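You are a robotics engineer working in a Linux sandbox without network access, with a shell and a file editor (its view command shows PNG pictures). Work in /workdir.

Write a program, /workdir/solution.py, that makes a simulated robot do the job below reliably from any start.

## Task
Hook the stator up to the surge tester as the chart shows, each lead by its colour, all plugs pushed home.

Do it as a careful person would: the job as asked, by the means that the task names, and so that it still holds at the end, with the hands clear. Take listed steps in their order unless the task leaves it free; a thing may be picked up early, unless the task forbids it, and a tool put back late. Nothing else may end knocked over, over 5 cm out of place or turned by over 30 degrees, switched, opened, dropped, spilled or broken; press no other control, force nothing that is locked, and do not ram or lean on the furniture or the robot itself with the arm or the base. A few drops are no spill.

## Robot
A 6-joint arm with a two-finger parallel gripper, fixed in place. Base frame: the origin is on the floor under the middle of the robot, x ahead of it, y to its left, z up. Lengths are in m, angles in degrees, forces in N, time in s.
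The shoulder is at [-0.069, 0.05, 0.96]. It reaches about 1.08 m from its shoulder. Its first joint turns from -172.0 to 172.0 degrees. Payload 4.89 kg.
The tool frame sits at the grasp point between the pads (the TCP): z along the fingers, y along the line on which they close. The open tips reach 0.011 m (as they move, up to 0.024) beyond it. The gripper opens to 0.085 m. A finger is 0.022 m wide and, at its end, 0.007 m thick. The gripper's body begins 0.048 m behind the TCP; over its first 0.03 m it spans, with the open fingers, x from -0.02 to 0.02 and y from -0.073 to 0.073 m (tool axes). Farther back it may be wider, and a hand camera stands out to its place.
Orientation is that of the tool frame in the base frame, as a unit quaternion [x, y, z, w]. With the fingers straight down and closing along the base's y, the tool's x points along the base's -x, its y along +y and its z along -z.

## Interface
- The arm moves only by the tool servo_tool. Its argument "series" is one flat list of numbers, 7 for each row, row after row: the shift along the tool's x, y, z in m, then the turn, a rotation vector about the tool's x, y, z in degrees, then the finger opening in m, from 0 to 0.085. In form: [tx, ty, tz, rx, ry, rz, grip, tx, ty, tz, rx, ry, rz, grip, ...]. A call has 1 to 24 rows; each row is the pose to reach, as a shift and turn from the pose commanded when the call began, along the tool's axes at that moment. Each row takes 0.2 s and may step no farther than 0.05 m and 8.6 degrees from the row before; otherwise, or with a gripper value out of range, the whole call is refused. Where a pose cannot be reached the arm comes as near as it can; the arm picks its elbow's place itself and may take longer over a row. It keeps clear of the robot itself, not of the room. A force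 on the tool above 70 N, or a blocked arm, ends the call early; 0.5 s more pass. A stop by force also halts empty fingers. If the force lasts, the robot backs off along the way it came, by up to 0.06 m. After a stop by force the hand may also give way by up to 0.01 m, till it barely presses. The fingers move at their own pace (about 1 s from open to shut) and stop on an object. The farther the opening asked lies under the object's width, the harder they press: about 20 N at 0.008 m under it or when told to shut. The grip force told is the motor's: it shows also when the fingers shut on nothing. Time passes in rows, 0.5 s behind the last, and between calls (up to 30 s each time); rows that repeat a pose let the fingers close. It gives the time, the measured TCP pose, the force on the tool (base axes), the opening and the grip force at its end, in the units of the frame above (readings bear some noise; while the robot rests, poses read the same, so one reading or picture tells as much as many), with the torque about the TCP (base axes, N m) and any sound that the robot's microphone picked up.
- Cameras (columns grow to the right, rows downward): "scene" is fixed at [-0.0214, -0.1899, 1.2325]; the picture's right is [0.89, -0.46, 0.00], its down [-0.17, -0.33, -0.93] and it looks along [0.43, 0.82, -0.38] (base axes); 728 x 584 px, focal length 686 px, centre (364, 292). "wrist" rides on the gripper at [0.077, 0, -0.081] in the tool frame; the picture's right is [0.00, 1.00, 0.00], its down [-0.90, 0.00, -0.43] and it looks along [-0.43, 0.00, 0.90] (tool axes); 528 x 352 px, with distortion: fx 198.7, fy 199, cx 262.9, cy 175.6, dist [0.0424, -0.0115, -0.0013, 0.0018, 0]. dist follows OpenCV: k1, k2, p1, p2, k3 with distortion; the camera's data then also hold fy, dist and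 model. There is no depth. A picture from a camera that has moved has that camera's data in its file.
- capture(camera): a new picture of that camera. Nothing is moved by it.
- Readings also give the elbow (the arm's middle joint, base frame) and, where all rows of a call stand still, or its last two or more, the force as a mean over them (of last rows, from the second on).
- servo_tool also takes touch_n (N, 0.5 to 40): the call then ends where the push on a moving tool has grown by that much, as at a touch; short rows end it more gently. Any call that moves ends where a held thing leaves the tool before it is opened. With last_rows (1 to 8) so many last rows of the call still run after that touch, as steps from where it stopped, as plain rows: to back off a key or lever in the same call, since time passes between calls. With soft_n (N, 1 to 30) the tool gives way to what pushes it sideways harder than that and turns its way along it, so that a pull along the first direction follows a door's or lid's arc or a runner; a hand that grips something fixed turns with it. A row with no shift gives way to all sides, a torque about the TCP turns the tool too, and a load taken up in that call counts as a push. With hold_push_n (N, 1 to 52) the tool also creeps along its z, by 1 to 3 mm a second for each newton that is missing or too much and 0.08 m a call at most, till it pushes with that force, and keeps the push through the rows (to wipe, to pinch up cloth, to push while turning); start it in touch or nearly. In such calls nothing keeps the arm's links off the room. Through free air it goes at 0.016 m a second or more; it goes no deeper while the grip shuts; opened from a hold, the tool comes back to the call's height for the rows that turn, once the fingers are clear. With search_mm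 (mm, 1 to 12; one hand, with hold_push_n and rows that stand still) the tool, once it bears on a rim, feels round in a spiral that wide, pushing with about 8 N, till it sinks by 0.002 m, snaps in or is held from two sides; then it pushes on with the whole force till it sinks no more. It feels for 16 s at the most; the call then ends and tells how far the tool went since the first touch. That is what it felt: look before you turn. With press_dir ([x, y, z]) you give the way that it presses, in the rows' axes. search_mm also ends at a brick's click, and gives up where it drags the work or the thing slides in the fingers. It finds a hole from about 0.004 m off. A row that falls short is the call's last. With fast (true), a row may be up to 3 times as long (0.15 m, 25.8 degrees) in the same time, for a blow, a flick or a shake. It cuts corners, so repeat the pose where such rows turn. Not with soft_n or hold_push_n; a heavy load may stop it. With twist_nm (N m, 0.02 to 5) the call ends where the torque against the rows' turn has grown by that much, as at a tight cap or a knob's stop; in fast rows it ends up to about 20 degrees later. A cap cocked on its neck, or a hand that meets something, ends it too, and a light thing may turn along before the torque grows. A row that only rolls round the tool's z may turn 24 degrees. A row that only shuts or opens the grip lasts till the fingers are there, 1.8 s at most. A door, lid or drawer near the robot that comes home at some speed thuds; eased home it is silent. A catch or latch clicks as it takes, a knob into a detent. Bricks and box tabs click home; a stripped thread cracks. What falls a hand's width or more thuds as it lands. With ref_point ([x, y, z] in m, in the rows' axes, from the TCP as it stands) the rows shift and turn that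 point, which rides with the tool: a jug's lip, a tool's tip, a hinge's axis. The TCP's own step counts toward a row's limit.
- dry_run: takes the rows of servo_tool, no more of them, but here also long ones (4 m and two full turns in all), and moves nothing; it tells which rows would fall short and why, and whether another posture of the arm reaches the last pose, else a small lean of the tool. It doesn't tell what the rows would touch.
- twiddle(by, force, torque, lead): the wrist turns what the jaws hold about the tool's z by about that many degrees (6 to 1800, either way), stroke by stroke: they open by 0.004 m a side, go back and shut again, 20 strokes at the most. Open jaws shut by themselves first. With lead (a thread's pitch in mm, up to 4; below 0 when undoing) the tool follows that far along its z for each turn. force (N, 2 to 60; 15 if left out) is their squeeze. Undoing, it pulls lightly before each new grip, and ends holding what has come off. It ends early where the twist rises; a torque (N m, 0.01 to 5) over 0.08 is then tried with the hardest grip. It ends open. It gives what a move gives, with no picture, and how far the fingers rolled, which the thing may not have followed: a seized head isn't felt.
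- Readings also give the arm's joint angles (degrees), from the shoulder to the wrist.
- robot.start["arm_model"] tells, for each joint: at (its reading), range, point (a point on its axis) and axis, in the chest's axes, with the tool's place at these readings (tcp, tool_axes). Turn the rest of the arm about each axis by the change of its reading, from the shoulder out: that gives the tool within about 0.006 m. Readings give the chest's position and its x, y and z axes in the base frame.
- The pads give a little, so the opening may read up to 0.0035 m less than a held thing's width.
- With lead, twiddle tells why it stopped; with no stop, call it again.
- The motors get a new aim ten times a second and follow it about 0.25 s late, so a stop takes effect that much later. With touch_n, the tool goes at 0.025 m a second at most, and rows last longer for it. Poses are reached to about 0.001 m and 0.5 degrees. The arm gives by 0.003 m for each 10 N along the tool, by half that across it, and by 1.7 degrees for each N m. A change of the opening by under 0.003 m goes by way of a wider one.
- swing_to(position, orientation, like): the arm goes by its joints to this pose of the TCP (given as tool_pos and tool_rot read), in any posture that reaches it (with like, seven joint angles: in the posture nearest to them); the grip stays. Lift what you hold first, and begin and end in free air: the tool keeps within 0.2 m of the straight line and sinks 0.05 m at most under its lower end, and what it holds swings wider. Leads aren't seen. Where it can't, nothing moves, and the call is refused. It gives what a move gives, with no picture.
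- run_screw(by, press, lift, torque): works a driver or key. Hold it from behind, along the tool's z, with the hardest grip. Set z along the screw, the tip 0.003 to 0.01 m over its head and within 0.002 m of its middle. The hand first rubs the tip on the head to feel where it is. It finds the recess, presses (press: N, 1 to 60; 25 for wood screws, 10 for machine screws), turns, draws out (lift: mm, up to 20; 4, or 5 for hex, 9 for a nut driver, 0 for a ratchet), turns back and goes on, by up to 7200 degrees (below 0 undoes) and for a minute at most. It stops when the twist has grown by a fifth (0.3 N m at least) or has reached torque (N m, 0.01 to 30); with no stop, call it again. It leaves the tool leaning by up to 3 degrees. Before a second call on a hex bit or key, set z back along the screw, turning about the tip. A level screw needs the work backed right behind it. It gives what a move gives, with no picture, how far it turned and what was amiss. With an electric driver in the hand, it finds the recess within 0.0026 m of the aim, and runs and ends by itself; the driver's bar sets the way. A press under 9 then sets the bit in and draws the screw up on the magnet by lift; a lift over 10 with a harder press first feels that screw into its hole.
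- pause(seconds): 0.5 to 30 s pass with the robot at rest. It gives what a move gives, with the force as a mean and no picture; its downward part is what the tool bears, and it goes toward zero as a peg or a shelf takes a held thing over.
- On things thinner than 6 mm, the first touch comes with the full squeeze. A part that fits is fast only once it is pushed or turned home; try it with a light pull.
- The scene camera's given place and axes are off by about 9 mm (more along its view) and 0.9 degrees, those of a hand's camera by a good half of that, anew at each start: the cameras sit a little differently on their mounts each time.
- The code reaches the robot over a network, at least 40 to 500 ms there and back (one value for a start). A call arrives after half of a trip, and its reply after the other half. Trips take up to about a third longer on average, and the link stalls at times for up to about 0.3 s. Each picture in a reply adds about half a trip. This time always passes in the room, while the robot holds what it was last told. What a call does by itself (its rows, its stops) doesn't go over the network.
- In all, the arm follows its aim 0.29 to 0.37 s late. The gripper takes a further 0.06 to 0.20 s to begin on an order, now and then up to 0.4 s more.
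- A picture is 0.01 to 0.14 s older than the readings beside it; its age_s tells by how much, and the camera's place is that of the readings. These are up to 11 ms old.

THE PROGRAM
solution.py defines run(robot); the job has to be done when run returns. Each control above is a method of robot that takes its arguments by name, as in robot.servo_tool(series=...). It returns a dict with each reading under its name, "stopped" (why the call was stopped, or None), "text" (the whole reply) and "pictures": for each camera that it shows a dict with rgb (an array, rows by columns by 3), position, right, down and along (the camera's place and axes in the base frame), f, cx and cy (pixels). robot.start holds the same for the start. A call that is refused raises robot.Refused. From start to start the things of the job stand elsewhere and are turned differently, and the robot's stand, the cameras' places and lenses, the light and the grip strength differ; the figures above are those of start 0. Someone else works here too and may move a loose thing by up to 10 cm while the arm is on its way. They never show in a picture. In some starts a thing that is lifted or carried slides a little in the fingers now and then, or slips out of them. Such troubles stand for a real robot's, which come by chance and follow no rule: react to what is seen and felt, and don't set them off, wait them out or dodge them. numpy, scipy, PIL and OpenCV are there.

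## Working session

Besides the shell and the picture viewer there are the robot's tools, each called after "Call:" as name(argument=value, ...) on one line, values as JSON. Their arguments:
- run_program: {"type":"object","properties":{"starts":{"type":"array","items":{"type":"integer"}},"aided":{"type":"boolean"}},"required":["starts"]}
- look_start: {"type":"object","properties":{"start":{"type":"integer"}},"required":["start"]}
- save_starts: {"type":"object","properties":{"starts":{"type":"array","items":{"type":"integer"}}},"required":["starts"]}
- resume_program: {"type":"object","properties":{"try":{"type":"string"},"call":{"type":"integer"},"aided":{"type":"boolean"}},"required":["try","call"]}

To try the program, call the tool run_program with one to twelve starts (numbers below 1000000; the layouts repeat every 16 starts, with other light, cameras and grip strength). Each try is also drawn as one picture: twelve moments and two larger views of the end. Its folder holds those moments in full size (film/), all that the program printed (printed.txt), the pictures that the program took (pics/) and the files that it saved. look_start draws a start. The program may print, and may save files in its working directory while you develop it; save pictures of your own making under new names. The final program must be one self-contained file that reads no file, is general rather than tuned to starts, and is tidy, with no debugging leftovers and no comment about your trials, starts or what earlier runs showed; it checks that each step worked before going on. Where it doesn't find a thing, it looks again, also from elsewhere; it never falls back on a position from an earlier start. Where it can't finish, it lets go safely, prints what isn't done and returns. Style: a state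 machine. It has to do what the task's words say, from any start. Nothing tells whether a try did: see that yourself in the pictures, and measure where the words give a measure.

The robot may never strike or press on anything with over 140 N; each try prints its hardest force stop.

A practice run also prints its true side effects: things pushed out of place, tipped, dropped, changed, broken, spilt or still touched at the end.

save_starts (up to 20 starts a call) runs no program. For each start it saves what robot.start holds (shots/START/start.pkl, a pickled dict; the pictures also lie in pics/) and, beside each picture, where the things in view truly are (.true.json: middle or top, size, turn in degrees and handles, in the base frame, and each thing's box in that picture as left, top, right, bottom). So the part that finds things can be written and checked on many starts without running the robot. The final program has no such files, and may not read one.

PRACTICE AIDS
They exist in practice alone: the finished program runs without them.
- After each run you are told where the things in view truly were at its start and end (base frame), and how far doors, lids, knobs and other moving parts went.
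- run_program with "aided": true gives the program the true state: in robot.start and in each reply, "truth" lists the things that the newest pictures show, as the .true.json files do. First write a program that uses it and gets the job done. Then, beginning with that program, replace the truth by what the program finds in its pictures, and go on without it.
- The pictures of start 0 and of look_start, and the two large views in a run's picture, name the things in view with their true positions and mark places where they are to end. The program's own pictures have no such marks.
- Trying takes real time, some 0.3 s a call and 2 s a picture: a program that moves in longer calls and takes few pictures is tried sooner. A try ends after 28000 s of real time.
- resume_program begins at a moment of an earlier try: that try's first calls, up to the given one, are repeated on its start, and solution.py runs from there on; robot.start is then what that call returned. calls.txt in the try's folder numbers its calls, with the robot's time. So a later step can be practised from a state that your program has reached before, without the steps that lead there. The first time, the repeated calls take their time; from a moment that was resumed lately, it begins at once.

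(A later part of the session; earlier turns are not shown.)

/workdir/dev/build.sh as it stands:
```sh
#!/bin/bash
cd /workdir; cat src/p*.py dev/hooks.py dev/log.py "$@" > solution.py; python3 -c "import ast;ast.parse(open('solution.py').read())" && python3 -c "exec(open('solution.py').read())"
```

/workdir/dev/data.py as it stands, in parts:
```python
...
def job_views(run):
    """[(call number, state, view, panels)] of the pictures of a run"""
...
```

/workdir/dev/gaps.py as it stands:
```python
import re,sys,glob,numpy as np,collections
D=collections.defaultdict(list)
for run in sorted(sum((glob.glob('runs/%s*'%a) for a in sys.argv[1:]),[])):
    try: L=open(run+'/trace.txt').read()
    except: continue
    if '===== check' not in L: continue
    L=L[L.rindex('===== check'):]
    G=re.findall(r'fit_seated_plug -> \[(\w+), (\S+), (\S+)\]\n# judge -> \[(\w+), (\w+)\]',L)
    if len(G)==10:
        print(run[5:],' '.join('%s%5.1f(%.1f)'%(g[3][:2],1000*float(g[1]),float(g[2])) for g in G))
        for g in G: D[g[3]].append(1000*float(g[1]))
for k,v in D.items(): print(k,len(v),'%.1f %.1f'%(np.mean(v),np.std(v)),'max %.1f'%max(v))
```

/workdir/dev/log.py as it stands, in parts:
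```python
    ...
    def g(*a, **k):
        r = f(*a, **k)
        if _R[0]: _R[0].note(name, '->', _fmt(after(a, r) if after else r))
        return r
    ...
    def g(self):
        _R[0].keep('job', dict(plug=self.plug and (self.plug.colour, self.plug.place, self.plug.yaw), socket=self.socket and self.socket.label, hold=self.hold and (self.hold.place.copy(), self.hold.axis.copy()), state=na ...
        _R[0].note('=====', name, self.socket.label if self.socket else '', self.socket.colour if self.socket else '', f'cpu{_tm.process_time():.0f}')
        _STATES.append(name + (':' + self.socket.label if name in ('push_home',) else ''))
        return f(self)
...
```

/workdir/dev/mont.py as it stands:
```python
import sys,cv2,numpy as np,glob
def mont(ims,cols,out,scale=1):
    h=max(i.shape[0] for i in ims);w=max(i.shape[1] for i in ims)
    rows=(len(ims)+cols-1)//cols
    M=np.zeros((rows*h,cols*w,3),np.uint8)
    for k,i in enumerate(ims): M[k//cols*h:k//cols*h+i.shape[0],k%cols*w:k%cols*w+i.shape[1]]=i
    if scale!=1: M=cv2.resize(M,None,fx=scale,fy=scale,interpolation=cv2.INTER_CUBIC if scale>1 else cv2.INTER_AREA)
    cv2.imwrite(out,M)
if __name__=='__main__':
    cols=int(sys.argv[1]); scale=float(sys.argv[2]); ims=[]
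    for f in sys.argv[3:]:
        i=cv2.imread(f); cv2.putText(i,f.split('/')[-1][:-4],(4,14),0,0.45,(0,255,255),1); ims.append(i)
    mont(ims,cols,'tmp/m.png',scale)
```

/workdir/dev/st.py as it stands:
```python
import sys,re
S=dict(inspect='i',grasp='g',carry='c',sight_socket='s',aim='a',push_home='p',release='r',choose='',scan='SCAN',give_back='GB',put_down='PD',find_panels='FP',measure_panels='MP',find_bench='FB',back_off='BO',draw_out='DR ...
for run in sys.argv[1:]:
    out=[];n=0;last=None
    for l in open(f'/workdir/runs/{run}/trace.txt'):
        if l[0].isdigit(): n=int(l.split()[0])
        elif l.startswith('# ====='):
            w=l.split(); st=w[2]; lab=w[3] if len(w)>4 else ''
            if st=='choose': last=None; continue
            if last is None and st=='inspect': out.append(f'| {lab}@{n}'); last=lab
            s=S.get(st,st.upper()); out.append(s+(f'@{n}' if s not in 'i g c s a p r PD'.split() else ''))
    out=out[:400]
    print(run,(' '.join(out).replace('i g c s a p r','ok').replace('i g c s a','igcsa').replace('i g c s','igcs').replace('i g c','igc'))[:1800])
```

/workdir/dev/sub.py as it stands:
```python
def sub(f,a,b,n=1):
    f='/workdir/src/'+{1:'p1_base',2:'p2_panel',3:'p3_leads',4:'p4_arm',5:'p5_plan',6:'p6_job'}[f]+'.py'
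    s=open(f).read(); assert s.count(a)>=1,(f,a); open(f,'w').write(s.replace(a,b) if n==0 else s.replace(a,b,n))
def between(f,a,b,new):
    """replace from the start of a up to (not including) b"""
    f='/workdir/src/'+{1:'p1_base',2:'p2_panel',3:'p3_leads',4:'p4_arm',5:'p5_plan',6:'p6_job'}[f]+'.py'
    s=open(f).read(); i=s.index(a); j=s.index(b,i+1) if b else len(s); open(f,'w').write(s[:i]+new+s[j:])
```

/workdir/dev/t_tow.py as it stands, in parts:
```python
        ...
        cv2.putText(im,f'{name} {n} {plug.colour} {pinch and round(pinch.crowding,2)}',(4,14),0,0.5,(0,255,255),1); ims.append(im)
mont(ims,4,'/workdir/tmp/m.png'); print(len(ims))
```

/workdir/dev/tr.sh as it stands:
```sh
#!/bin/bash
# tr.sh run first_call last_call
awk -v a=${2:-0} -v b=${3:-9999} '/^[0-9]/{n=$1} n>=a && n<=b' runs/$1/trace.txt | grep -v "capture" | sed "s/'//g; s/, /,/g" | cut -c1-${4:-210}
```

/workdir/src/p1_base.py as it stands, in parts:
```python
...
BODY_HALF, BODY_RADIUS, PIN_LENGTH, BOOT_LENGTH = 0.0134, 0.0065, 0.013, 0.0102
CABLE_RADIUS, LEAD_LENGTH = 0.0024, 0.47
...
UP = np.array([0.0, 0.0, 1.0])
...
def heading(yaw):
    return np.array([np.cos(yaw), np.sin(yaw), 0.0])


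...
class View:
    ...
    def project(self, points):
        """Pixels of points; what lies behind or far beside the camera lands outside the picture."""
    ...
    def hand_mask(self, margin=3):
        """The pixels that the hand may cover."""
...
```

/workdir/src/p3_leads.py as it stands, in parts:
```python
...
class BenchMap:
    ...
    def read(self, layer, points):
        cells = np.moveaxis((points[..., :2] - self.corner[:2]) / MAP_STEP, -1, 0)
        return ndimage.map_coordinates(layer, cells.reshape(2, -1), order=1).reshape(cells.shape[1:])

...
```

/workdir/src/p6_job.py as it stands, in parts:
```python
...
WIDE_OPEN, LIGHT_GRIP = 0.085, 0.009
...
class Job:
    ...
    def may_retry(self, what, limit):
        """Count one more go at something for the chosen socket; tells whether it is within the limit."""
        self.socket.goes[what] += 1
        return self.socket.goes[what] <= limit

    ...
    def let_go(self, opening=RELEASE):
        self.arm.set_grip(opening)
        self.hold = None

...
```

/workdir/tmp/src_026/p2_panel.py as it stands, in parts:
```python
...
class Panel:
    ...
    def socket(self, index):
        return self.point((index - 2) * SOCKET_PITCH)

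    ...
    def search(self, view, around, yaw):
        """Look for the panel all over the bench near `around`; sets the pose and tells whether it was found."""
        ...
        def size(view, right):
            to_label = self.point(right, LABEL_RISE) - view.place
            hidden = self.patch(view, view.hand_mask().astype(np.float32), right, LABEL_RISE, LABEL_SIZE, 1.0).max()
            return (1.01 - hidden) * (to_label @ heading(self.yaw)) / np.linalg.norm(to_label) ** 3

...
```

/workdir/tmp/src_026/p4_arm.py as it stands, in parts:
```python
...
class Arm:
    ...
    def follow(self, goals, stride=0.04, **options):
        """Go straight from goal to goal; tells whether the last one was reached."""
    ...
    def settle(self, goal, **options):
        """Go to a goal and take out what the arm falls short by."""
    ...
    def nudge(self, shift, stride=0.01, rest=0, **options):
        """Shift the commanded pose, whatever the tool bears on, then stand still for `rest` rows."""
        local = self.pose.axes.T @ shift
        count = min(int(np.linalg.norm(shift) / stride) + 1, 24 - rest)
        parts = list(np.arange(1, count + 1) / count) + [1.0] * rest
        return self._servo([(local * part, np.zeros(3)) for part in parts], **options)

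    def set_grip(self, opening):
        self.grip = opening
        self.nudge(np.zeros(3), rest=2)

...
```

```bash
cd /workdir; python3 dev/st.py 033_start167 033_start177 | cut -c1-800; python3 dev/gaps.py 033 | head -8; python3 - <<'E'
import re,glob,numpy as np,collections
W=[];H=[]
for run in sorted(glob.glob('runs/033_*')):
    L=open(run+'/trace.txt').read(); S=re.split(r'# ===== ',L); big=[]
    for i,s in enumerate(S[:-1]):
        for m in re.finditer(r'^(\d+) t.*F\[(.*?)\] w',s,re.M):
            f=np.linalg.norm(eval(m[2]))
            if f>19 or (f>9 and s.split()[0] not in('push_home','reseat','peel')): big.append((s.split()[0],int(m[1]),round(f)))
        if s.startswith('grasp') and 'grip_lightly' in s:
            cr=float(re.findall(r' cr([\d.]+)',s)[-1]); w=re.findall(r' w(\S+) g(\S+)',s[:s.index('grip_lightly')])[-1]
            h=float(re.search(r'grip_lightly -> (\S+)',s)[1]); nxt=S[i+1].split()[0]
            (H if h>0.004 or nxt!='carry' else W).append((run[-3:],cr,h,float(w[0]),float(w[1]),nxt))
    print(run[5:],[b for b in big if b[0]!='peel'], 'peel max',max([b[2] for b in big if b[0]=='peel'],default=0))
w=np.array([x[3:5] for x in W]); print(len(W),w.min(0),w.mean(0),w.max(0))
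for x in H: print(x)
E
```

```text
033_start167 FB@0 FP@0 MP@3 SCAN@17 | V@23 i g i g PD ok RESEAT@93 r | EARTH@107 i g i g i g i g TOW@174 i g i g TOW@219 i g POST@238 | FRAME@238 ok | EARTH@270 i g TOW@285 i i g i g PD i TOW@347 ok | B@398 i FP@407 SCAN@410 | B@416 i g PD i g PD ok | SENSE@487 i g ok | TH@537 ok | U@568 ok | A@599 i ok | W@634 i g ok | C@684 ok CHECK@717 FINISH@723
033_start177 FB@0 FP@0 MP@3 SCAN@17 FREE_LEAD@23 PEEL@23 FP@39 SCAN@42 FREE_LEAD@48 SCAN@59 FREE_LEAD@66 PEEL@66 FP@108 SCAN@111 FREE_LEAD@117 PEEL@117 FP@138 SCAN@141 FREE_LEAD@147 PEEL@147 FP@182 SCAN@185 FREE_LEAD@191 PEEL@191 FP@212 SCAN@215 | V@221 ok | U@251 i g i g TOW@283 ok | B@336 ok | TH@370 i ok | C@410 ok | W@443 i ok | EARTH@478 i g i g i g i g PD ok | A@582 i ok | SENSE@620 i ok CHECK@653 SCAN@659 | FRAME@666 ok CHECK@697 FINISH@705
033_start132 A -1.4(1.0) B -1.6(1.0) C -0.6(1.0) SE -1.6(1.0) EA -1.9(1.0) U -0.1(1.0) V -1.3(0.8) W -0.2(1.0) TH  0.8(0.6) FR -0.6(1.0)
033_start167 A -0.1(1.0) B  0.1(1.0) C  0.4(1.0) SE -1.0(1.0) EA -0.7(1.0) U  0.3(1.0) V  0.1(1.0) W -0.1(1.0) TH  0.8(0.6) FR -0.4(1.0)
033_start177 A -1.1(1.0) B -1.4(1.0) C -0.5(1.0) SE -1.3(1.0) EA -1.3(1.0) U -0.2(1.0) V -0.4(0.8) W -0.4(1.0) TH  0.9(0.7) FR -0.9(0.8)
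033_start180 A -1.0(1.0) B -1.1(1.0) C -0.5(1.0) SE -0.9(1.0) EA -1.1(1.0) U -0.3(1.0) V -0.3(1.0) W -0.1(1.0) TH  0.8(0.7) FR -0.4(1.0)
033_start181 A -1.0(1.0) B -1.4(1.0) C -0.5(1.0) SE -1.1(1.0) EA -1.0(1.0) U  0.2(1.0) V -0.5(0.8) W -0.2(1.0) TH  1.0(0.7) FR -0.1(1.0)
033_start183 A -0.7(1.0) B -0.8(1.0) C  0.2(1.0) SE -0.9(1.0) EA -1.1(1.0) U  0.0(1.0) V -0.5(0.8) W  0.3(1.0) TH  0.7(0.8) FR -0.2(1.0)
033_start186 A -1.0(1.0) B -1.3(1.0) C -1.1(1.0) SE -1.7(1.0) EA -2.2(1.0) U -0.8(1.0) V -1.1(1.0) W -0.6(1.0) TH  0.4(0.7) FR -0.6(1.0)
033_start188 A -0.9(1.0) B -0.8(1.0) C -0.0(1.0) SE -1.1(1.0) EA -0.4(1.0) U -0.1(1.0) V -0.5(1.0) W -0.1(1.0) TH  0.8(0.6) FR -0.1(1.0)
033_start132 [('push_home', 304, 19)] peel max 0
033_start167 [('aim', 82, 12), ('aim', 83, 16), ('aim', 84, 22)] peel max 0
033_start177 [('push_home', 617, 20), ('push_home', 694, 20)] peel max 36
033_start180 [] peel max 0
033_start181 [('push_home', 425, 19)] peel max 0
033_start183 [] peel max 0
033_start186 [] peel max 29
033_start188 [] peel max 0
79 [0.0125 8.1   ] [1.28240506e-02 1.36810127e+01] [1.32e-02 2.37e+01]
('167', 1.23, 0.0048, 0.0096, 0.3, 'inspect')
('167', 1.59, 0.0048, 0.0123, 10.0, 'put_down')
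('167', 6.05, 0.0069, 0.0098, 0.4, 'inspect')
('167', 6.4, 0.0066, 0.0102, 0.5, 'inspect')
('167', 6.42, 0.0057, 0.0084, 0.5, 'inspect')
('167', 6.64, 0.004, 0.0105, 4.6, 'inspect')
('167', 6.21, 0.0048, 0.0086, 0.7, 'inspect')
('167', 4.48, 0.0048, 0.0108, 3.1, 'put_down')
('167', 3.19, 0.0048, 0.0129, 14.2, 'put_down')
('167', 1.18, 0.0048, 0.0129, 13.7, 'put_down')
('167', 1.52, 0.0048, 0.0128, 10.4, 'carry')
('167', 0.0, 0.0056, 0.0092, 0.2, 'inspect')
('167', 0.0, 0.0047, 0.0103, 1.0, 'inspect')
('177', 2.53, 0.0066, 0.0088, 0.1, 'inspect')
('177', 2.06, 0.0048, 0.0098, 0.2, 'inspect')
('177', 1.93, 0.0048, 0.0091, 0.8, 'inspect')
('177', 2.17, 0.0048, 0.0081, 0.1, 'inspect')
('177', 2.33, 0.0025, 0.0121, 20.1, 'put_down')
('181', 1.71, 0.0048, 0.0124, 11.5, 'put_down')
('181', 4.32, 0.0048, 0.0128, 11.7, 'put_down')
('183', 1.47, 0.0048, 0.0123, 18.1, 'put_down')
('183', 5.84, 0.0048, 0.0123, 19.1, 'put_down')
('186', 1.81, 0.0048, 0.0125, 8.7, 'put_down')
('186', 2.24, 0.0048, 0.0129, 9.1, 'put_down')
('188', 2.35, 0.0048, 0.013, 9.4, 'put_down')
('188', 2.76, 0.0048, 0.0132, 10.5, 'put_down')
('188', 1.48, 0.0048, 0.0125, 8.7, 'put_down')
('188', 3.43, 0.0048, 0.0126, 9.1, 'put_down')
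```

```bash
cd /workdir && dev/tr.sh 033_start167 68 106 170 | grep -v "way_round\|loose_plugs"; dev/tr.sh 033_start177 488 550 150 | grep -A4 "touch_down" | grep -v "^--"
```

```text
# grasp -> pinch P[0.3416,0.4937,0.7668] y257 t20 w27 cr0.20
69 t121.7 r2 {touch_n: 4} p[0.3486,0.4929,0.7899] F[0.3,0.3,0.7] w0.027 g0.1 
70 t122.7 r1 {touch_n: 4} p[0.3474,0.4927,0.7918] F[-0.9,-0.6,0.4] w0.027 g0.0 
71 t123.7 r1 {touch_n: 4} p[0.3469,0.4921,0.7899] F[0.0,0.3,-0.6] w0.027 g0.1 
72 t125.3 r4 {touch_n: 3} p[0.3488,0.4916,0.7732] F[0.1,0.0,0.2] w0.027 g0.0 
73 t127.7 r8 {touch_n: 2} p[0.3471,0.4917,0.766] F[1.0,0.1,0.1] w0.027 g0.0 {stopped: stopped in row 8: the force on the tool changed by as much a}
74 t128.7 r1  p[0.347,0.4917,0.7671] F[0.5,-0.6,-0.4] w0.027 g0.0 
# touch_down -> -0.0032
75 t130.5 r3  p[0.3468,0.4919,0.7681] F[-0.6,0.2,2.5] w0.0131 g14.6 
# grip_lightly -> -0.0032
76 t132.1 r3  p[0.3469,0.4919,0.7681] F[-0.3,-0.2,2.9] w0.0131 g25.9 
# ===== carry V yellow cpu11
77 t141.3 r17 {touch_n: 4} p[0.365,0.3505,0.8821] F[-0.6,-0.5,0.3] w0.0131 g25.8 
# ===== sight_socket V yellow cpu11
# is_in_place -> True
# ===== aim V yellow cpu11
79 t144.6 r4 {touch_n: 4} p[0.3772,0.3515,0.8263] F[0.0,0.4,0.4] w0.0131 g25.7 
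# refit -> [hold[-2.0,0.0,21.2] y0.0 t20.2,hold[-6.3,0.3,17.9] y-1.8 t22.3,1.0]
# roll_at -> 0.0
81 t148.8 r7 {touch_n: 4} p[0.4272,0.3397,0.7969] F[-0.6,0.4,0.3] w0.0131 g26.3 
82 t149.8 r1  p[0.4303,0.3399,0.7969] F[-11.5,-2.0,1.1] w0.0131 g25.8 
83 t150.8 r1  p[0.4304,0.3396,0.7953] F[-15.9,-0.1,1.0] w0.0131 g25.8 
84 t151.8 r1  p[0.4307,0.3398,0.7953] F[-21.7,-0.8,-1.8] w0.0131 g26.0 
# ===== push_home V yellow cpu11
85 t153.2 r8 {touch_n: 3} p[0.4347,0.3401,0.7963] F[0.7,-0.3,-0.9] w0.0131 g25.7 {stopped: stopped in row 4: the force on the tool changed by as much a}
86 t160.2 r5 {hold_push_n: 9,search_mm: 5,press_dir: [-0.92,-0.03,0.38]} p[0.4423,0.3368,0.7967] F[-6.7,0.5,0.3] w0.0131 g25.7 {stopped: stopped in row 5: it sank and bea
87 t162.0 r5  p[0.4428,0.3367,0.7968] F[-7.2,0.1,1.3] w0.0131 g25.7 
88 t163.6 r4  p[0.4431,0.3365,0.7971] F[-13.6,2.2,2.3] w0.0131 g25.5 
89 t165.0 r3  p[0.4439,0.3362,0.7971] F[-16.1,3.1,1.0] w0.0131 g25.6 
90 t166.6 r4  p[0.4438,0.3362,0.7967] F[-2.7,2.6,-0.9] w0.0131 g25.8 
# press -> [False,hold[-6.3,0.3,17.9] y-1.8 t22.3,hold[-11.9,2.3,20.2] y-1.6 t21.7]
91 t168.4 r4 {touch_n: 8} p[0.4431,0.3365,0.7977] F[-1.1,0.8,1.9] w0.0131 g26.8 {stopped: stopped in row 4: the force on the tool changed by as much a}
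# ===== release V yellow cpu11
92 t170.0 r3  p[0.4431,0.3365,0.7977] F[-0.2,0.2,0.1] w0.0218 g0.0 
93 t171.8 r5  p[0.4125,0.3413,0.8577] F[-0.6,0.4,0.3] w0.0218 g0.0 
# ===== choose V yellow cpu11
# ===== reseat V yellow cpu11
# roll_at -> 0.0
94 t172.8 r1  p[0.417,0.3437,0.8626] F[0.4,-0.9,-1.3] w0.0218 g0.1 
95 t175.4 r3 {touch_n: 4} p[0.4408,0.3378,0.8272] F[0.9,-0.2,-0.1] w0.0216 g0.1 
96 t177.2 r2 {touch_n: 3} p[0.4467,0.3393,0.8028] F[-0.1,0.6,0.0] w0.0216 g0.0 
97 t178.2 r1 {touch_n: 3} p[0.4467,0.3393,0.8028] F[0.1,0.0,1.2] w0.0216 g0.0 
98 t179.2 r1 {touch_n: 3} p[0.4462,0.339,0.8029] F[-0.4,0.0,0.7] w0.022 g0.0 
99 t180.9 r3  p[0.4461,0.339,0.803] F[-0.4,-0.2,0.1] w0.0129 g25.3 
100 t183.0 r6  p[0.4472,0.3382,0.8031] F[-11.2,1.3,1.6] w0.0129 g26.1 
101 t184.6 r4  p[0.4484,0.3373,0.803] F[-12.0,1.6,-0.3] w0.0129 g25.8 
102 t186.0 r3  p[0.4512,0.3366,0.8035] F[-10.8,1.1,0.3] w0.0129 g25.5 
103 t187.6 r4  p[0.452,0.3362,0.8031] F[-9.2,2.7,1.5] w0.0129 g26.0 {heard: snap}
104 t189.2 r4  p[0.4529,0.3361,0.8037] F[-16.2,2.0,1.0] w0.0129 g25.6 
105 t190.8 r4  p[0.4526,0.3362,0.8038] F[-2.6,-1.1,0.8] w0.0129 g25.7 
# press -> [True,hold[-2.3,0.0,22.4] y0.0 t20.0,hold[-1.9,1.6,23.5] y0.2 t19.9]
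# ===== release V yellow cpu11
106 t192.4 r3  p[0.4532,0.3367,0.8038] F[-0.3,-0.0,0.1] w0.0216 g0.1 
# touch_down -> 0.0029
493 t1166.1 r1  p[0.5421,-0.3447,0.7744] F[0.7,-0.9,-0.2] w0.0175 g0.1 
494 t1168.0 r3  p[0.5425,-0.3453,0.7757] F[1.0,-0.6,1.8] w0.0098 g0.2 
# grip_lightly -> 0.0048
495 t1170.1 r3  p[0.5423,-0.345,0.7743] F[0.0,-0.0,0.7] w0.0178 g0.1 
# touch_down -> 0.0026
510 t1199.3 r1  p[0.541,-0.345,0.7755] F[0.1,-0.7,-0.8] w0.0174 g0.1 
511 t1201.2 r3  p[0.5407,-0.3451,0.7761] F[0.7,-0.8,1.8] w0.0091 g0.8 
# grip_lightly -> 0.0048
512 t1203.2 r3  p[0.5406,-0.3453,0.775] F[0.1,0.0,0.3] w0.017 g0.2 
# touch_down -> 0.0026
528 t1233.5 r1  p[0.5397,-0.3458,0.7768] F[0.8,0.5,0.9] w0.0172 g0.1 
529 t1235.6 r3  p[0.5398,-0.3458,0.7772] F[0.2,-0.0,1.2] w0.0081 g0.1 
# grip_lightly -> 0.0048
530 t1237.7 r3  p[0.5398,-0.3459,0.776] F[0.1,-0.0,0.4] w0.0171 g0.1 
# touch_down -> 0.0025
546 t1269.2 r3  p[0.5403,-0.3464,0.7734] F[0.1,-0.1,0.1] w0.0121 g20.1 
# grip_lightly -> 0.0025
# ===== put_down EARTH green cpu53
# free_spot -> green@[0.5789,-0.3629,0.7465] y51.1 p0.0
```

```bash
cd /workdir && cat > tmp/e.py <<'E'
import sys; sys.path.insert(0,'/workdir/dev')
from sub import sub
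sub(6,'''        arm, above_cables = self.arm, 2 * CABLE_RADIUS
        if self.pinch.crowding < 1.0 or not self.may_retry("lift out", 3):
            arm.set_grip(LIGHT_GRIP)
            if arm.opening < 0.0142 or height > above_cables or not self.may_retry("grip higher", 1):
                return height
            self.let_go(self.pinch.opening)
        arm.nudge(np.clip(above_cables - height, 0.0, above_cables) * UP)
        arm.set_grip(LIGHT_GRIP)
        return max(height, above_cables)
''','''        arm, on_bench = self.arm, height < 0.002
        if not (on_bench and self.pinch.crowding > 1.0 and self.may_retry("lift out", 3)):
            arm.set_grip(LIGHT_GRIP)
            if not (on_bench and arm.opening > 0.014 and self.may_retry("grip higher", 1)):
                return height
            self.let_go(self.pinch.opening)
        arm.nudge(np.clip(0.004 - height, 0.0, 0.004) * UP)
        arm.set_grip(LIGHT_GRIP)
        return 0.004
''')
sub(6,'''            hindered = arm.opening > 2 * BODY_RADIUS
''','''            hindered = arm.opening > 2 * BODY_RADIUS or (height > 0.005 and self.pinch.crowding > 1.0)
''')
sub(6,'''        return self.push_home if arm.follow(way, 0.02, touch_n=4) and arm.settle(before) else self.back_off
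''','''        return self.push_home if arm.follow(way, 0.02, touch_n=4) and arm.settle(before, touch_n=4) else self.back_off
''')
E
python3 tmp/e.py && dev/build.sh && awk 'length>120' src/p*.py; grep -n "follow(\|nudge(\|settle(" src/p6_job.py | grep -v touch_n | cut -c1-150
```

```text
96:            arm.follow([rise])
98:        if not arm.follow([over]) and (arm.reply["stopped"] or not arm.swing(over)):
183:        arm.nudge((max(arm.force[2], 0.0) / 3300 + 0.0007) * UP)
194:        arm.nudge(np.clip(0.004 - height, 0.0, 0.004) * UP)
225:            arm.nudge(step, 0.004)
234:            arm.nudge(0.004 * ahead + 0.003 * UP)
262:        self.arm.follow([self.arm.pose.raised_to(BENCH_Z + 0.1)], 0.02)
269:        self.arm.follow([self.arm.pose.raised_to(CLEAR_Z)])
662:            arm.nudge((PUSH_FORCE * ahead + arm.force) / PUSH_STIFFNESS, 0.0015, rest=2)
663:        arm.nudge(min(arm.force @ ahead + 2, 0) / PUSH_STIFFNESS * ahead, 0.003, rest=2)
672:            arm.nudge(np.zeros(3), rest=4, hold_push_n=9, search_mm=5, press_dir=(ahead @ arm.pose.axes).tolist())
718:        self.arm.follow(self.way_out(self.arm.pose), 0.02)
```

Call:
run_program(starts=[167,199,193,204,194,203,197,196])

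```text
start 167: the program ran to its end; ended at 1130 s after 556 calls; force stops 0; side effects: none; picture: runs/034_start167/film.png
truly, at the start (base frame, m): red test lead middle [0.308, 0.47, 0.743]; red test plug middle [0.295, 0.728, 0.746], turned 6.0 degrees; red test plug middle [0.321, 0.212, 0.746], turned 9.0 degrees; yellow test lead middle [0.44, 0.678, 0.743]; yellow test plug middle [0.451, 0.935, 0.746], turned 0.0 degrees; yellow test plug middle [0.428, 0.42, 0.746], turned 173.0 degrees; blue test lead middle [0.251, 0.585, 0.743]; blue test plug middle [0.26, 0.843, 0.746], turned 0.0 degrees; blue test plug middle [0.241, 0.327, 0.746], turned 169.0 degrees; black test lead middle [0.383, 0.548, 0.743]; black test plug middle [0.398, 0.806, 0.746], turned -3.0 degrees; black test plug middle [0.366, 0.29, 0.746], turned 168.0 degrees; green test lead middle [0.415, 0.503, 0.743]; green test plug middle [0.405, 0.759, 0.746], turned 11.0 degrees; green test plug middle [0.401, 0.245, 0.746], turned 116.0 degrees; stator contact block middle [0.576, 0.399, 0.831], turned -99.0 degrees
truly, at the end (base frame, m): red test lead middle [0.355, 0.567, 0.758]; red test plug middle [0.47, 0.726, 0.78], turned -75.0 degrees; red test plug middle [0.471, 0.415, 0.78], turned 84.0 degrees; yellow test lead middle [0.379, 0.505, 0.756]; yellow test plug middle [0.476, 0.687, 0.78], turned -79.0 degrees; yellow test plug middle [0.459, 0.336, 0.78], turned -107.0 degrees; blue test lead middle [0.349, 0.566, 0.758]; blue test plug middle [0.482, 0.647, 0.779], turned 90.0 degrees; blue test plug middle [0.483, 0.494, 0.78], turned 83.0 degrees; black test lead middle [0.389, 0.516, 0.753]; black test plug middle [0.488, 0.608, 0.78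], turned 111.0 degrees; black test plug middle [0.465, 0.375, 0.78], turned 82.0 degrees; green test lead middle [0.395, 0.473, 0.756]; green test plug middle [0.494, 0.568, 0.78], turned 102.0 degrees; green test plug middle [0.477, 0.454, 0.78], turned 81.0 degrees; stator contact block middle [0.576, 0.398, 0.831], turned -99.0 degrees
All ten plugs are home.
10 seated; {'scan': 2, 'inspect': 21, 'put_down': 3, 'back_off': 2, 'give_back': 1, 'tow': 1, 'check': 1} pushes 10 last finish

start 199: the program ran to its end; ended at 892 s after 405 calls; force stops 0; side effects: none; picture: runs/034_start199/film.png
truly, at the start (base frame, m): red test lead middle [0.308, 0.47, 0.743]; red test plug middle [0.295, 0.728, 0.746], turned 6.0 degrees; red test plug middle [0.321, 0.212, 0.746], turned 9.0 degrees; yellow test lead middle [0.44, 0.678, 0.743]; yellow test plug middle [0.451, 0.935, 0.746], turned 0.0 degrees; yellow test plug middle [0.428, 0.42, 0.746], turned 173.0 degrees; blue test lead middle [0.251, 0.585, 0.743]; blue test plug middle [0.26, 0.843, 0.746], turned 0.0 degrees; blue test plug middle [0.241, 0.327, 0.746], turned 169.0 degrees; black test lead middle [0.383, 0.548, 0.743]; black test plug middle [0.398, 0.806, 0.746], turned -3.0 degrees; black test plug middle [0.366, 0.29, 0.746], turned 168.0 degrees; green test lead middle [0.415, 0.503, 0.743]; green test plug middle [0.405, 0.759, 0.746], turned 11.0 degrees; green test plug middle [0.401, 0.245, 0.746], turned 116.0 degrees
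truly, at the end (base frame, m): red test lead middle [0.362, 0.551, 0.763]; red test plug middle [0.47, 0.726, 0.78], turned -80.0 degrees; red test plug middle [0.471, 0.415, 0.78], turned -96.0 degrees; yellow test lead middle [0.39, 0.525, 0.754]; yellow test plug middle [0.476, 0.687, 0.78], turned -82.0 degrees; yellow test plug middle [0.458, 0.336, 0.78], turned -109.0 degrees; blue test lead middle [0.349, 0.569, 0.759]; blue test plug middle [0.482, 0.647, 0.78], turned -78.0 degrees; blue test plug middle [0.483, 0.494, 0.78], turned 90.0 degrees; black test lead middle [0.391, 0.533, 0.757]; black test plug middle [0.488, 0.607, 0.78], turned -88.0 degrees; black test plug middle [0.465, 0.375, 0.78], turned 81.0 degrees; green test lead middle [0.393, 0.51, 0.758]; green test plug middle [0.494, 0.568, 0.78], turned -84.0 degrees; green test plug middle [0.477, 0.454, 0.78], turned 81.0 degrees; stator contact block middle [0.576, 0.399, 0.831], turned -99.0 degrees
All ten plugs are home.
10 seated; {'scan': 2, 'inspect': 13, 'put_down': 2, 'reseat': 2, 'check': 2} pushes 10 last finish

start 193: the program ran to its end; ended at 1294 s after 637 calls; force stops 0; side effects: none; picture: runs/034_start193/film.png
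truly, at the start (base frame, m): red test lead middle [0.312, -0.536, 0.743]; red test plug middle [0.494, -0.353, 0.746], turned -42.0 degrees; red test plug middle [0.129, -0.718, 0.746], turned -40.0 degrees; yellow test lead middle [0.327, -0.688, 0.743]; yellow test plug middle [0.468, -0.472, 0.746], turned -39.0 degrees; yellow test plug middle [0.195, -0.91, 0.746], turned 148.0 degrees; blue test lead middle [0.264, -0.526, 0.743]; blue test plug middle [0.439, -0.337, 0.746], turned -41.0 degrees; blue test plug middle [0.087, -0.714, 0.746], turned 128.0 degrees; black test lead middle [0.387, -0.695, 0.743]; black test plug middle [0.521, -0.474, 0.746], turned -29.0 degrees; black test plug middle [0.253, -0.915, 0.746], turned 0.0 degrees; green test lead middle [0.361, -0.534, 0.743]; green test plug middle [0.541, -0.349, 0.746], turned -42.0 degrees; green test plug middle [0.18, -0.718, 0.746], turned 123.0 degrees
truly, at the end (base frame, m): red test lead middle [0.374, -0.513, 0.758]; red test plug middle [0.579, -0.492, 0.78], turned -118.0 degrees; red test plug middle [0.318, -0.689, 0.78], turned 46.0 degrees; yellow test lead middle [0.344, -0.591, 0.761]; yellow test plug middle [0.55, -0.521, 0.78], turned 48.0 degrees; yellow test plug middle [0.263, -0.746, 0.78], turned 47.0 degrees; blue test lead middle [0.358, -0.496, 0.757]; blue test plug middle [0.522, -0.549, 0.78], turned -130.0 degrees; blue test plug middle [0.373, -0.631, 0.78], turned -134.0 degrees; black test lead middle [0.361, -0.593, 0.762]; black test plug middle [0.495, -0.578, 0.78], turned -134.0 degrees; black test plug middle [0.291, -0.718, 0.78], turned -133.0 degrees; green test lead middle [0.387, -0.56, 0.758]; green test plug middle [0.466, -0.606, 0.78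], turned -135.0 degrees; green test plug middle [0.345, -0.659, 0.78], turned -135.0 degrees; stator contact block middle [0.396, -0.762, 0.831], turned -133.0 degrees
All ten plugs are home.
10 seated; {'scan': 8, 'free_lead': 6, 'peel': 5, 'inspect': 17, 'draw_out': 1, 'put_down': 4, 'give_back': 1, 'check': 1} pushes 10 last finish

start 204: the program ran to its end; ended at 1045 s after 526 calls; force stops 0; side effects: none; picture: runs/034_start204/film.png
truly, at the start (base frame, m): red test lead middle [0.349, 0.592, 0.743]; red test plug middle [0.349, 0.85, 0.746], turned 3.0 degrees; red test plug middle [0.349, 0.334, 0.746], turned 7.0 degrees; yellow test lead middle [0.443, 0.521, 0.744]; yellow test plug middle [0.457, 0.777, 0.746], turned -13.0 degrees; yellow test plug middle [0.438, 0.264, 0.746], turned 173.0 degrees; blue test lead middle [0.31, 0.523, 0.743]; blue test plug middle [0.318, 0.78, 0.746], turned 0.0 degrees; blue test plug middle [0.3, 0.265, 0.746], turned 169.0 degrees; black test lead middle [0.434, 0.685, 0.743]; black test plug middle [0.45, 0.941, 0.746], turned 1.0 degrees; black test plug middle [0.363, 0.442, 0.746], turned 141.0 degrees; green test lead middle [0.473, 0.607, 0.743]; green test plug middle [0.474, 0.864, 0.746], turned 4.0 degrees; green test plug middle [0.471, 0.349, 0.746], turned 6.0 degrees; small rotor middle [0.46, 0.175, 0.807], turned -90.0 degrees
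truly, at the end (base frame, m): red test lead middle [0.379, 0.628, 0.757]; red test plug middle [0.491, 0.794, 0.78], turned -81.0 degrees; red test plug middle [0.488, 0.472, 0.78], turned 106.0 degrees; yellow test lead middle [0.394, 0.574, 0.756]; yellow test plug middle [0.495, 0.755, 0.78], turned -82.0 degrees; yellow test plug middle [0.485, 0.392, 0.78], turned -92.0 degrees; blue test lead middle [0.368, 0.61, 0.763]; blue test plug middle [0.5, 0.715, 0.78], turned -125.0 degrees; blue test plug middle [0.49, 0.551, 0.78], turned 96.0 degrees; black test lead middle [0.392, 0.587, 0.757]; black test plug middle [0.505, 0.676, 0.78], turned -82.0 degrees; black test plug middle [0.487, 0.432, 0.78], turned -92.0 degrees; green test lead middle [0.37, 0.585, 0.76]; green test plug middle [0.509, 0.636, 0.78], turned -83.0 degrees; green test plug middle [0.489, 0.512, 0.78], turned -93.0 degrees; stator contact block middle [0.595, 0.468, 0.831], turned -92.0 degrees
All ten plugs are home.
10 seated; {'scan': 1, 'inspect': 22, 'draw_out': 5, 'put_down': 4, 'tow': 1, 'check': 1} pushes 10 last finish

start 194: the program ran to its end; ended at 1064 s after 479 calls; force stops 0; side effects: none; picture: runs/034_start194/film.png
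truly, at the start (base frame, m): red test lead middle [0.306, 0.515, 0.743]; red test plug middle [0.297, 0.769, 0.746], turned 18.0 degrees; red test plug middle [0.305, 0.259, 0.746], turned 6.0 degrees; yellow test lead middle [0.367, 0.51, 0.743]; yellow test plug middle [0.367, 0.768, 0.746], turned 2.0 degrees; yellow test plug middle [0.367, 0.252, 0.746], turned 177.0 degrees; blue test lead middle [0.243, 0.463, 0.743]; blue test plug middle [0.245, 0.721, 0.746], turned 2.0 degrees; blue test plug middle [0.24, 0.205, 0.746], turned 156.0 degrees; black test lead middle [0.428, 0.465, 0.743]; black test plug middle [0.428, 0.722, 0.746], turned -4.0 degrees; black test plug middle [0.442, 0.209, 0.746], turned -178.0 degrees; green test lead middle [0.265, 0.593, 0.743]; green test plug middle [0.257, 0.85, 0.746], turned 6.0 degrees; green test plug middle [0.311, 0.347, 0.746], turned -153.0 degrees; stator contact block middle [0.533, 0.374, 0.833], turned -87.0 degrees
truly, at the end (base frame, m): red test lead middle [0.333, 0.533, 0.759]; red test plug middle [0.454, 0.704, 0.78], turned -83.0 degrees; red test plug middle [0.425, 0.369, 0.78], turned 148.0 degrees; yellow test lead middle [0.354, 0.474, 0.755]; yellow test plug middle [0.458, 0.664, 0.78], turned -83.0 degrees; yellow test plug middle [0.429, 0.289, 0.78], turned -90.0 degrees; blue test lead middle [0.315, 0.525, 0.758]; blue test plug middle [0.462, 0.624, 0.78], turned -80.0 degrees; blue test plug middle [0.421, 0.449, 0.78], turned 94.0 degrees; black test lead middle [0.33, 0.437, 0.767]; black test plug middle [0.465, 0.584, 0.78], turned -81.0 degrees; black test plug middle [0.427, 0.329, 0.78], turned 92.0 degrees; green test lead middle [0.32, 0.477, 0.757]; green test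 plug middle [0.469, 0.545, 0.78], turned -85.0 degrees; green test plug middle [0.423, 0.409, 0.78], turned 94.0 degrees; stator contact block middle [0.532, 0.374, 0.831], turned -87.0 degrees
All ten plugs are home.
10 seated; {'scan': 3, 'free_lead': 1, 'peel': 1, 'inspect': 17, 'draw_out': 3, 'put_down': 1, 'check': 2} pushes 11 last finish

start 203: the program ran to its end; ended at 1103 s after 526 calls; force stops 0; side effects: none; picture: runs/034_start203/film.png
truly, at the start (base frame, m): red test lead middle [0.354, 0.539, 0.744]; red test plug middle [0.424, 0.778, 0.746], turned -33.0 degrees; red test plug middle [0.348, 0.284, 0.746], turned 179.0 degrees; yellow test lead middle [0.49, 0.626, 0.743]; yellow test plug middle [0.502, 0.882, 0.746], turned 178.0 degrees; yellow test plug middle [0.492, 0.369, 0.746], turned 1.0 degrees; blue test lead middle [0.326, 0.644, 0.744]; blue test plug middle [0.344, 0.898, 0.746], turned -180.0 degrees; blue test plug middle [0.323, 0.387, 0.746], turned -5.0 degrees; black test lead middle [0.461, 0.526, 0.743]; black test plug middle [0.448, 0.784, 0.746], turned 8.0 degrees; black test plug middle [0.49, 0.271, 0.746], turned -172.0 degrees; green test lead middle [0.35, 0.605, 0.743]; green test plug middle [0.308, 0.86, 0.746], turned 7.0 degrees; green test plug middle [0.392, 0.351, 0.746], turned 176.0 degrees; small rotor middle [0.46, 0.125, 0.807], turned -90.0 degrees
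truly, at the end (base frame, m): red test lead middle [0.391, 0.547, 0.758]; red test plug middle [0.471, 0.729, 0.78], turned -68.0 degrees; red test plug middle [0.526, 0.416, 0.78], turned 98.0 degrees; yellow test lead middle [0.445, 0.498, 0.758]; yellow test plug middle [0.484, 0.691, 0.78], turned -69.0 degrees; yellow test plug middle [0.531, 0.336, 0.78], turned 96.0 degrees; blue test lead middle [0.377, 0.565, 0.758]; blue test plug middle [0.496, 0.653, 0.78], turned -35.0 degrees; blue test plug middle [0.521, 0.495, 0.78], turned -86.0 degrees; black test lead middle [0.409, 0.501, 0.758]; black test plug middle [0.508, 0.615, 0.78], turned -58.0 degrees; black test plug middle [0.528, 0.376, 0.78], turned 98.0 degrees; green test lead middle [0.409, 0.551, 0.759]; green test plug middle [0.52, 0.577, 0.78], turned -106.0 degrees; green test plug middle [0.523, 0.456, 0.78], turned 94.0 degrees; stator contact block middle [0.633, 0.423, 0.831], turned -86.0 degrees
All ten plugs are home.
10 seated; {'scan': 3, 'free_lead': 2, 'peel': 1, 'inspect': 17, 'draw_out': 2, 'tow': 1, 'put_down': 2, 'check': 1} pushes 10 last finish

start 197: the program ran to its end; ended at 1023 s after 507 calls; force stops 0; side effects: none; picture: runs/034_start197/film.png
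truly, at the start (base frame, m): red test lead middle [0.344, -0.526, 0.744]; red test plug middle [0.513, -0.333, 0.746], turned -40.0 degrees; red test plug middle [0.17, -0.713, 0.747], turned 160.0 degrees; yellow test lead middle [0.466, -0.561, 0.743]; yellow test plug middle [0.646, -0.381, 0.746], turned -41.0 degrees; yellow test plug middle [0.281, -0.733, 0.747], turned -63.0 degrees; blue test lead middle [0.29, -0.589, 0.744]; blue test plug middle [0.477, -0.413, 0.746], turned 136.0 degrees; blue test plug middle [0.106, -0.769, 0.746], turned -42.0 degrees; black test lead middle [0.358, -0.741, 0.743]; black test plug middle [0.544, -0.562, 0.746], turned -44.0 degrees; black test plug middle [0.173, -0.921, 0.746], turned 130.0 degrees; green test lead middle [0.396, -0.61, 0.744]; green test plug middle [0.609, -0.471, 0.746], turned -71.0 degrees; green test plug middle [0.197, -0.772, 0.746], turned 126.0 degrees
truly, at the end (base frame, m): red test lead middle [0.363, -0.618, 0.756]; red test plug middle [0.564, -0.575, 0.78], turned 65.0 degrees; red test plug middle [0.313, -0.782, 0.78], turned 52.0 degrees; yellow test lead middle [0.335, -0.654, 0.757]; yellow test plug middle [0.542, -0.609, 0.78], turned -120.0 degrees; yellow test plug middle [0.258, -0.841, 0.78], turned 50.0 degrees; blue test lead middle [0.339, -0.611, 0.758]; blue test plug middle [0.521, -0.643, 0.78], turned 55.0 degrees; blue test plug middle [0.367, -0.723, 0.78], turned 48.0 degrees; black test lead middle [0.353, -0.646, 0.755]; black test plug middle [0.5, -0.676, 0.78], turned -121.0 degrees; black test plug middle [0.285, -0.811, 0.78], turned -147.0 degrees; green test lead middle [0.394, -0.619, 0.758]; green test plug middle [0.479, -0.71, 0.78],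 turned -121.0 degrees; green test plug middle [0.34, -0.753, 0.78], turned -132.0 degrees; stator contact block middle [0.391, -0.855, 0.831], turned -133.0 degrees
All ten plugs are home.
10 seated; {'scan': 2, 'inspect': 20, 'draw_out': 4, 'put_down': 2, 'tow': 1, 'check': 2, 'reseat': 1} pushes 10 last finish

start 196: the program ran to its end; ended at 1252 s after 564 calls; force stops 0; side effects: none; picture: runs/034_start196/film.png
truly, at the start (base frame, m): red test lead middle [0.551, -0.289, 0.743]; red test plug middle [0.552, -0.031, 0.746], turned 2.0 degrees; red test plug middle [0.548, -0.547, 0.746], turned 9.0 degrees; yellow test lead middle [0.653, -0.179, 0.743]; yellow test plug middle [0.631, 0.078, 0.746], turned 5.0 degrees; yellow test plug middle [0.669, -0.437, 0.746], turned 177.0 degrees; blue test lead middle [0.58, -0.387, 0.744]; blue test plug middle [0.517, -0.137, 0.746], turned 13.0 degrees; blue test plug middle [0.641, -0.638, 0.746], turned -167.0 degrees; black test lead middle [0.698, -0.346, 0.743]; black test plug middle [0.661, -0.091, 0.746], turned 10.0 degrees; black test plug middle [0.733, -0.602, 0.746], turned 174.0 degrees; green test lead middle [0.635, -0.277, 0.743]; green test plug middle [0.591, -0.022, 0.746], turned 13.0 degrees; green test plug middle [0.68, -0.531, 0.746], turned 128.0 degrees
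truly, at the end (base frame, m): red test lead middle [0.638, -0.235, 0.765]; red test plug middle [0.757, -0.08, 0.78], turned -90.0 degrees; red test plug middle [0.74, -0.407, 0.78], turned 82.0 degrees; yellow test lead middle [0.65, -0.294, 0.758]; yellow test plug middle [0.754, -0.12, 0.78], turned 86.0 degrees; yellow test plug middle [0.726, -0.486, 0.78], turned -103.0 degrees; blue test lead middle [0.636, -0.276, 0.762]; blue test plug middle [0.752, -0.16, 0.78], turned -93.0 degrees; blue test plug middle [0.755, -0.329, 0.78], turned 80.0 degrees; black test lead middle [0.62, -0.314, 0.756]; black test plug middle [0.75, -0.2, 0.78], turned -93.0 degrees; black test plug middle [0.733, -0.447, 0.78], turned -113.0 degrees; green test lead middle [0.628, -0.254, 0.756]; green test plug middle [0.748, -0.24, 0.78], turned -93.0 degrees; green test plug middle [0.747, -0.368, 0.78], turned 126.0 degrees; stator contact block middle [0.846, -0.427, 0.831], turned -100.0 degrees
All ten plugs are home.
10 seated; {'scan': 1, 'inspect': 23, 'tow': 5, 'draw_out': 1, 'put_down': 2, 'check': 1} pushes 10 last finish
```

```bash
cd /workdir; python3 dev/st.py 034_start194 034_start167 | cut -c1-700; python3 - <<'E'
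import re,glob,numpy as np,collections
for run in sorted(glob.glob('runs/034_*')):
    L=open(run+'/trace.txt').read(); S=re.split(r'# ===== ',L); big=[]; miss=0; hi=0
    for i,s in enumerate(S[:-1]):
        for m in re.finditer(r'^(\d+) t.*F\[(.*?)\] w',s,re.M):
            f=np.linalg.norm(eval(m[2]))
            if f>19 or (f>9 and s.split()[0] not in('push_home','reseat','peel')): big.append((s.split()[0],int(m[1]),round(f)))
        if s.startswith('grasp') and 'grip_lightly' in s:
            nxt=S[i+1].split()[0]; miss+=nxt in('inspect','tow'); hi+=nxt=='put_down'
    print(run[5:],[b for b in big if b[0]!='peel'], 'peel max',max([b[2] for b in big if b[0]=='peel'],default=0),'missed',miss,'laid free',hi)
E
grep -n "fit -> \[tester\|is_in_place -> False" runs/034_start194/trace.txt | cut -c1-140 | head -20
```

```text
034_start194 FB@0 FP@0 MP@3 SCAN@17 FREE_LEAD@23 PEEL@23 FP@43 SCAN@46 | TH@52 i DRAW@55 i DRAW@71 i DRAW@88 ok | V@135 ok | SENSE@165 ok | U@195 ok | B@223 i ok | EARTH@255 ok | FRAME@285 i g PD ok | W@334 ok | A@361 i ok | C@396 ok CHECK@427 SCAN@433 | TH@440 ok CHECK@470 FINISH@478
034_start167 FB@0 FP@0 MP@3 SCAN@16 | V@22 i g PD igcsa BO@61 c s a BO@68 GB@69 PD i g PD ok | EARTH@126 i g i g i g TOW@173 i i g ok | FRAME@246 i ok | B@288 i FP@297 SCAN@300 | B@306 ok | SENSE@338 ok | TH@372 i g ok | U@420 ok | A@451 ok | W@483 ok | C@515 ok CHECK@549 FINISH@555
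034_start167 [] peel max 0 missed 4 laid free 2
034_start193 [] peel max 35 missed 0 laid free 3
034_start194 [] peel max 28 missed 0 laid free 1
034_start196 [] peel max 0 missed 0 laid free 2
034_start197 [] peel max 0 missed 0 laid free 2
034_start199 [] peel max 0 missed 0 laid free 2
034_start203 [] peel max 21 missed 0 laid free 2
034_start204 [] peel max 0 missed 0 laid free 4
6:# fit -> [tester, 5, True, [0.4758, 0.6351, 0.7784, 0.0654, 0.0008]]
69:# fit -> [tester, 10, True, [0.476, 0.6309, 0.7804, 0.0578, 0.0003]]
622:# fit -> [tester, 5, True, [0.4747, 0.6241, 0.7794, 0.0872, 0.0012]]
```

```bash
cd /workdir && dev/tr.sh 034_start194 112 135 150 | grep -v "way_round\|loose_plugs" | cut -c1-150; dev/tr.sh 034_start194 427 434 150 | grep "fit\|judge\|in_place" | cut -c1-90 | paste - - ; grep -n "is_in_place\|===== \(sight\|push\)" runs/034_start194/trace.txt | wc -l
```

```text
112 t224.0 r1 {touch_n: 4} p[0.3982,0.2233,0.7893] F[0.3,0.3,0.3] w0.0239 g0.1 
113 t225.1 r1 {touch_n: 4} p[0.3964,0.2237,0.7891] F[-0.4,0.0,0.3] w0.0239 g0.1 
114 t226.8 r4 {touch_n: 3} p[0.3968,0.2238,0.772] F[0.2,-0.5,0.2] w0.0239 g0.1 
115 t229.1 r8 {touch_n: 2} p[0.3967,0.2239,0.7658] F[-0.2,0.3,0.6] w0.0239 g0.1 {stopped: stopped in row 7: the force on the tool changed by as much a
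116 t230.2 r1  p[0.3966,0.2239,0.7673] F[0.8,0.3,0.8] w0.0239 g0.0 
# touch_down -> -0.001
117 t232.7 r3  p[0.3966,0.2239,0.7672] F[0.0,0.1,0.1] w0.0128 g9.9 
# grip_lightly -> -0.001
118 t234.5 r3  p[0.3966,0.2239,0.7672] F[-0.1,-0.0,-0.1] w0.0128 g27.6 
# ===== carry TH black cpu19
119 t243.6 r17 {touch_n: 4} p[0.3257,0.3245,0.8831] F[0.6,0.4,0.6] w0.0128 g26.8 
# ===== sight_socket TH black cpu19
# is_in_place -> True
# ===== aim TH black cpu19
121 t247.4 r4 {touch_n: 4} p[0.3362,0.3249,0.8263] F[-0.2,-0.7,0.2] w0.0128 g27.1 
# refit -> [hold[-2.9,0.0,23.0] y-0.0 t19.6,hold[-3.4,-0.4,23.0] y-1.0 t18.3,1.0]
# roll_at -> 0.0
123 t252.2 r7 {touch_n: 4} p[0.3939,0.328,0.7999] F[0.6,-0.4,-0.7] w0.0128 g27.3 
124 t253.3 r1 {touch_n: 4} p[0.3984,0.3287,0.8002] F[-0.5,-0.1,-0.9] w0.0128 g27.4 
125 t254.4 r1 {touch_n: 4} p[0.3983,0.3286,0.8002] F[1.2,-0.3,-0.3] w0.0128 g26.7 
126 t255.5 r1 {touch_n: 4} p[0.3975,0.3278,0.8001] F[-0.4,-0.7,-0.9] w0.0128 g26.9 
# ===== push_home TH black cpu19
127 t257.7 r7 {touch_n: 3} p[0.4052,0.3278,0.8002] F[0.5,1.5,-0.9] w0.0128 g27.2 {stopped: stopped in row 7: the force on the tool changed by as much 
128 t269.1 r5 {hold_push_n: 9,search_mm: 5,press_dir: [-0.94,-0.01,0.34]} p[0.4139,0.3304,0.7988] F[-7.0,0.4,-0.3] w0.0128 g27.6 {stopped: stopped in 
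129 t271.0 r5  p[0.414,0.3305,0.7989] F[-7.7,-3.1,1.9] w0.0128 g27.0 
130 t272.7 r4  p[0.4164,0.3304,0.799] F[-7.9,-0.8,1.8] w0.0128 g26.8 {heard: snap}
131 t274.4 r4  p[0.4172,0.3303,0.7988] F[-13.8,-2.0,1.1] w0.0128 g27.8 
132 t275.9 r3  p[0.4176,0.3301,0.7988] F[-14.7,1.0,0.4] w0.0128 g27.2 
133 t277.6 r4  p[0.4176,0.3301,0.7988] F[-3.6,2.0,-4.2] w0.0128 g26.9 
# press -> [True,hold[-2.9,-0.4,23.0] y-0.0 t19.6,hold[-1.2,-0.1,20.4] y0.3 t18.2]
# ===== release TH black cpu19
134 t280.0 r3  p[0.4176,0.3301,0.7988] F[0.1,0.1,-0.2] w0.0214 g0.0 
135 t281.9 r5  p[0.3878,0.3283,0.8601] F[-0.3,-0.2,-0.4] w0.0214 g0.0 
# ===== choose TH black cpu19
# ===== inspect V yellow cpu19
# is_in_place -> True	# fit_seated_plug -> [red,0.0001,1.0]
# judge -> [A,False]	# fit_seated_plug -> [yellow,-0.0003,1.0]
# judge -> [B,False]	# fit_seated_plug -> [blue,0.0002,1.0]
# judge -> [C,False]	# fit_seated_plug -> [black,-0.0018,1.0]
# judge -> [SENSE,False]	# fit_seated_plug -> [green,-0.0009,1.0]
# judge -> [EARTH,False]	# is_in_place -> True
# fit_seated_plug -> [red,-0.0007,1.0]	# judge -> [U,False]
# fit_seated_plug -> [yellow,-0.0008,0.8846]	# judge -> [V,False]
# fit_seated_plug -> [blue,-0.0007,1.0]	# judge -> [W,False]
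# fit_seated_plug -> [black,0.0092,0.1167]	# judge -> [TH,True]
# fit_seated_plug -> [green,-0.0007,1.0]	# judge -> [FRAME,False]
37
```

```bash
cd /workdir && sed -n 612,626p runs/034_start194/trace.txt | cut -c1-130; python3 - <<'E'
import re,numpy as np
L=open('runs/034_start194/trace.txt').read(); S=re.split(r'# ===== ',L); out=[]
for s in S:
    for m in re.finditer(r'^(\d+) t.*F\[(.*?)\] w(.*)',s,re.M):
        f=np.linalg.norm(eval(m[2]))
        if (f>3.5 and s.split()[0] not in('push_home',)) or 'heard' in m[3] and 'snap' not in m[3]: out.append((s.split()[0],int(m[1]),round(f),m[3][12:50]))
print(out)
E
dev/py - <<'E'
import sys; sys.path.insert(0,'dev')
from data import *
V=job_views('/workdir/runs/034_start194'); ims=[]
th=V[-1][3][1].socket(3)-0.015*heading(V[-1][3][1].yaw)
for n,st,v,P in V:
    if n<135: continue
    c=v.project(th); 
    if 25<c[0]<v.size[0]-25 and 25<c[1]<v.size[1]-25 and not v.hand_mask(0)[int(c[1]),int(c[0])]:
        im=cv2.getRectSubPix(v.rgb[...,::-1].copy(),(70,70),tuple(map(float,c))); im=cv2.resize(np.clip(im*130/np.median(v.rgb),0,255).astype(np.uint8),None,fx=2,fy=2)
        cv2.putText(im,f'{n} {st[:6]}',(2,12),0,0.45,(0,255,255),1); ims.append(im)
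mont(ims,min(10,len(ims)),'/workdir/tmp/m.png')
E
```

```text
377 t836.3 r1  p[0.2797, 0.7075, 0.7675] F[0.4, -0.2, 0.4] w0.0236 g0.0 
# touch_down -> -0.0006
378 t838.2 r3  p[0.2797, 0.7075, 0.7676] F[-0.1, 0.1, 1.0] w0.0127 g10.1 
# grip_lightly -> -0.0006
379 t840.0 r3  p[0.2796, 0.7074, 0.7676] F[-0.0, 0.3, 0.8] w0.0127 g28.0 
# ===== carry A red cpu26
# way_round -> [P[0.36, 0.7043, 0.8839] y3 t31]
380 t847.2 r12 {'touch_n': 4} p[0.3599, 0.705, 0.8839] F[1.0, 1.1, 0.5] w0.0127 g27.5 
# ===== sight_socket A red cpu26
381 capture wrist
# fit -> [tester, 5, True, [0.4747, 0.6241, 0.7794, 0.0872, 0.0012]]
# is_in_place -> True
# ===== aim A red cpu26
382 t850.9 r4 {'touch_n': 4} p[0.3666, 0.6958, 0.8254] F[0.0, 0.0, 0.3] w0.0127 g27.0 
383 capture wrist
[('peel', 31, 7, ' '), ('peel', 32, 4, " {'stopped': 'stopped in row 2: the fo"), ('peel', 33, 12, ' '), ('peel', 34, 22, ' '), ('peel', 35, 28, ' '), ('peel', 36, 26, ' '), ('inspect', 304, 4, ''), ('inspect', 305, 1, "{'heard': 'pop'}")]
```

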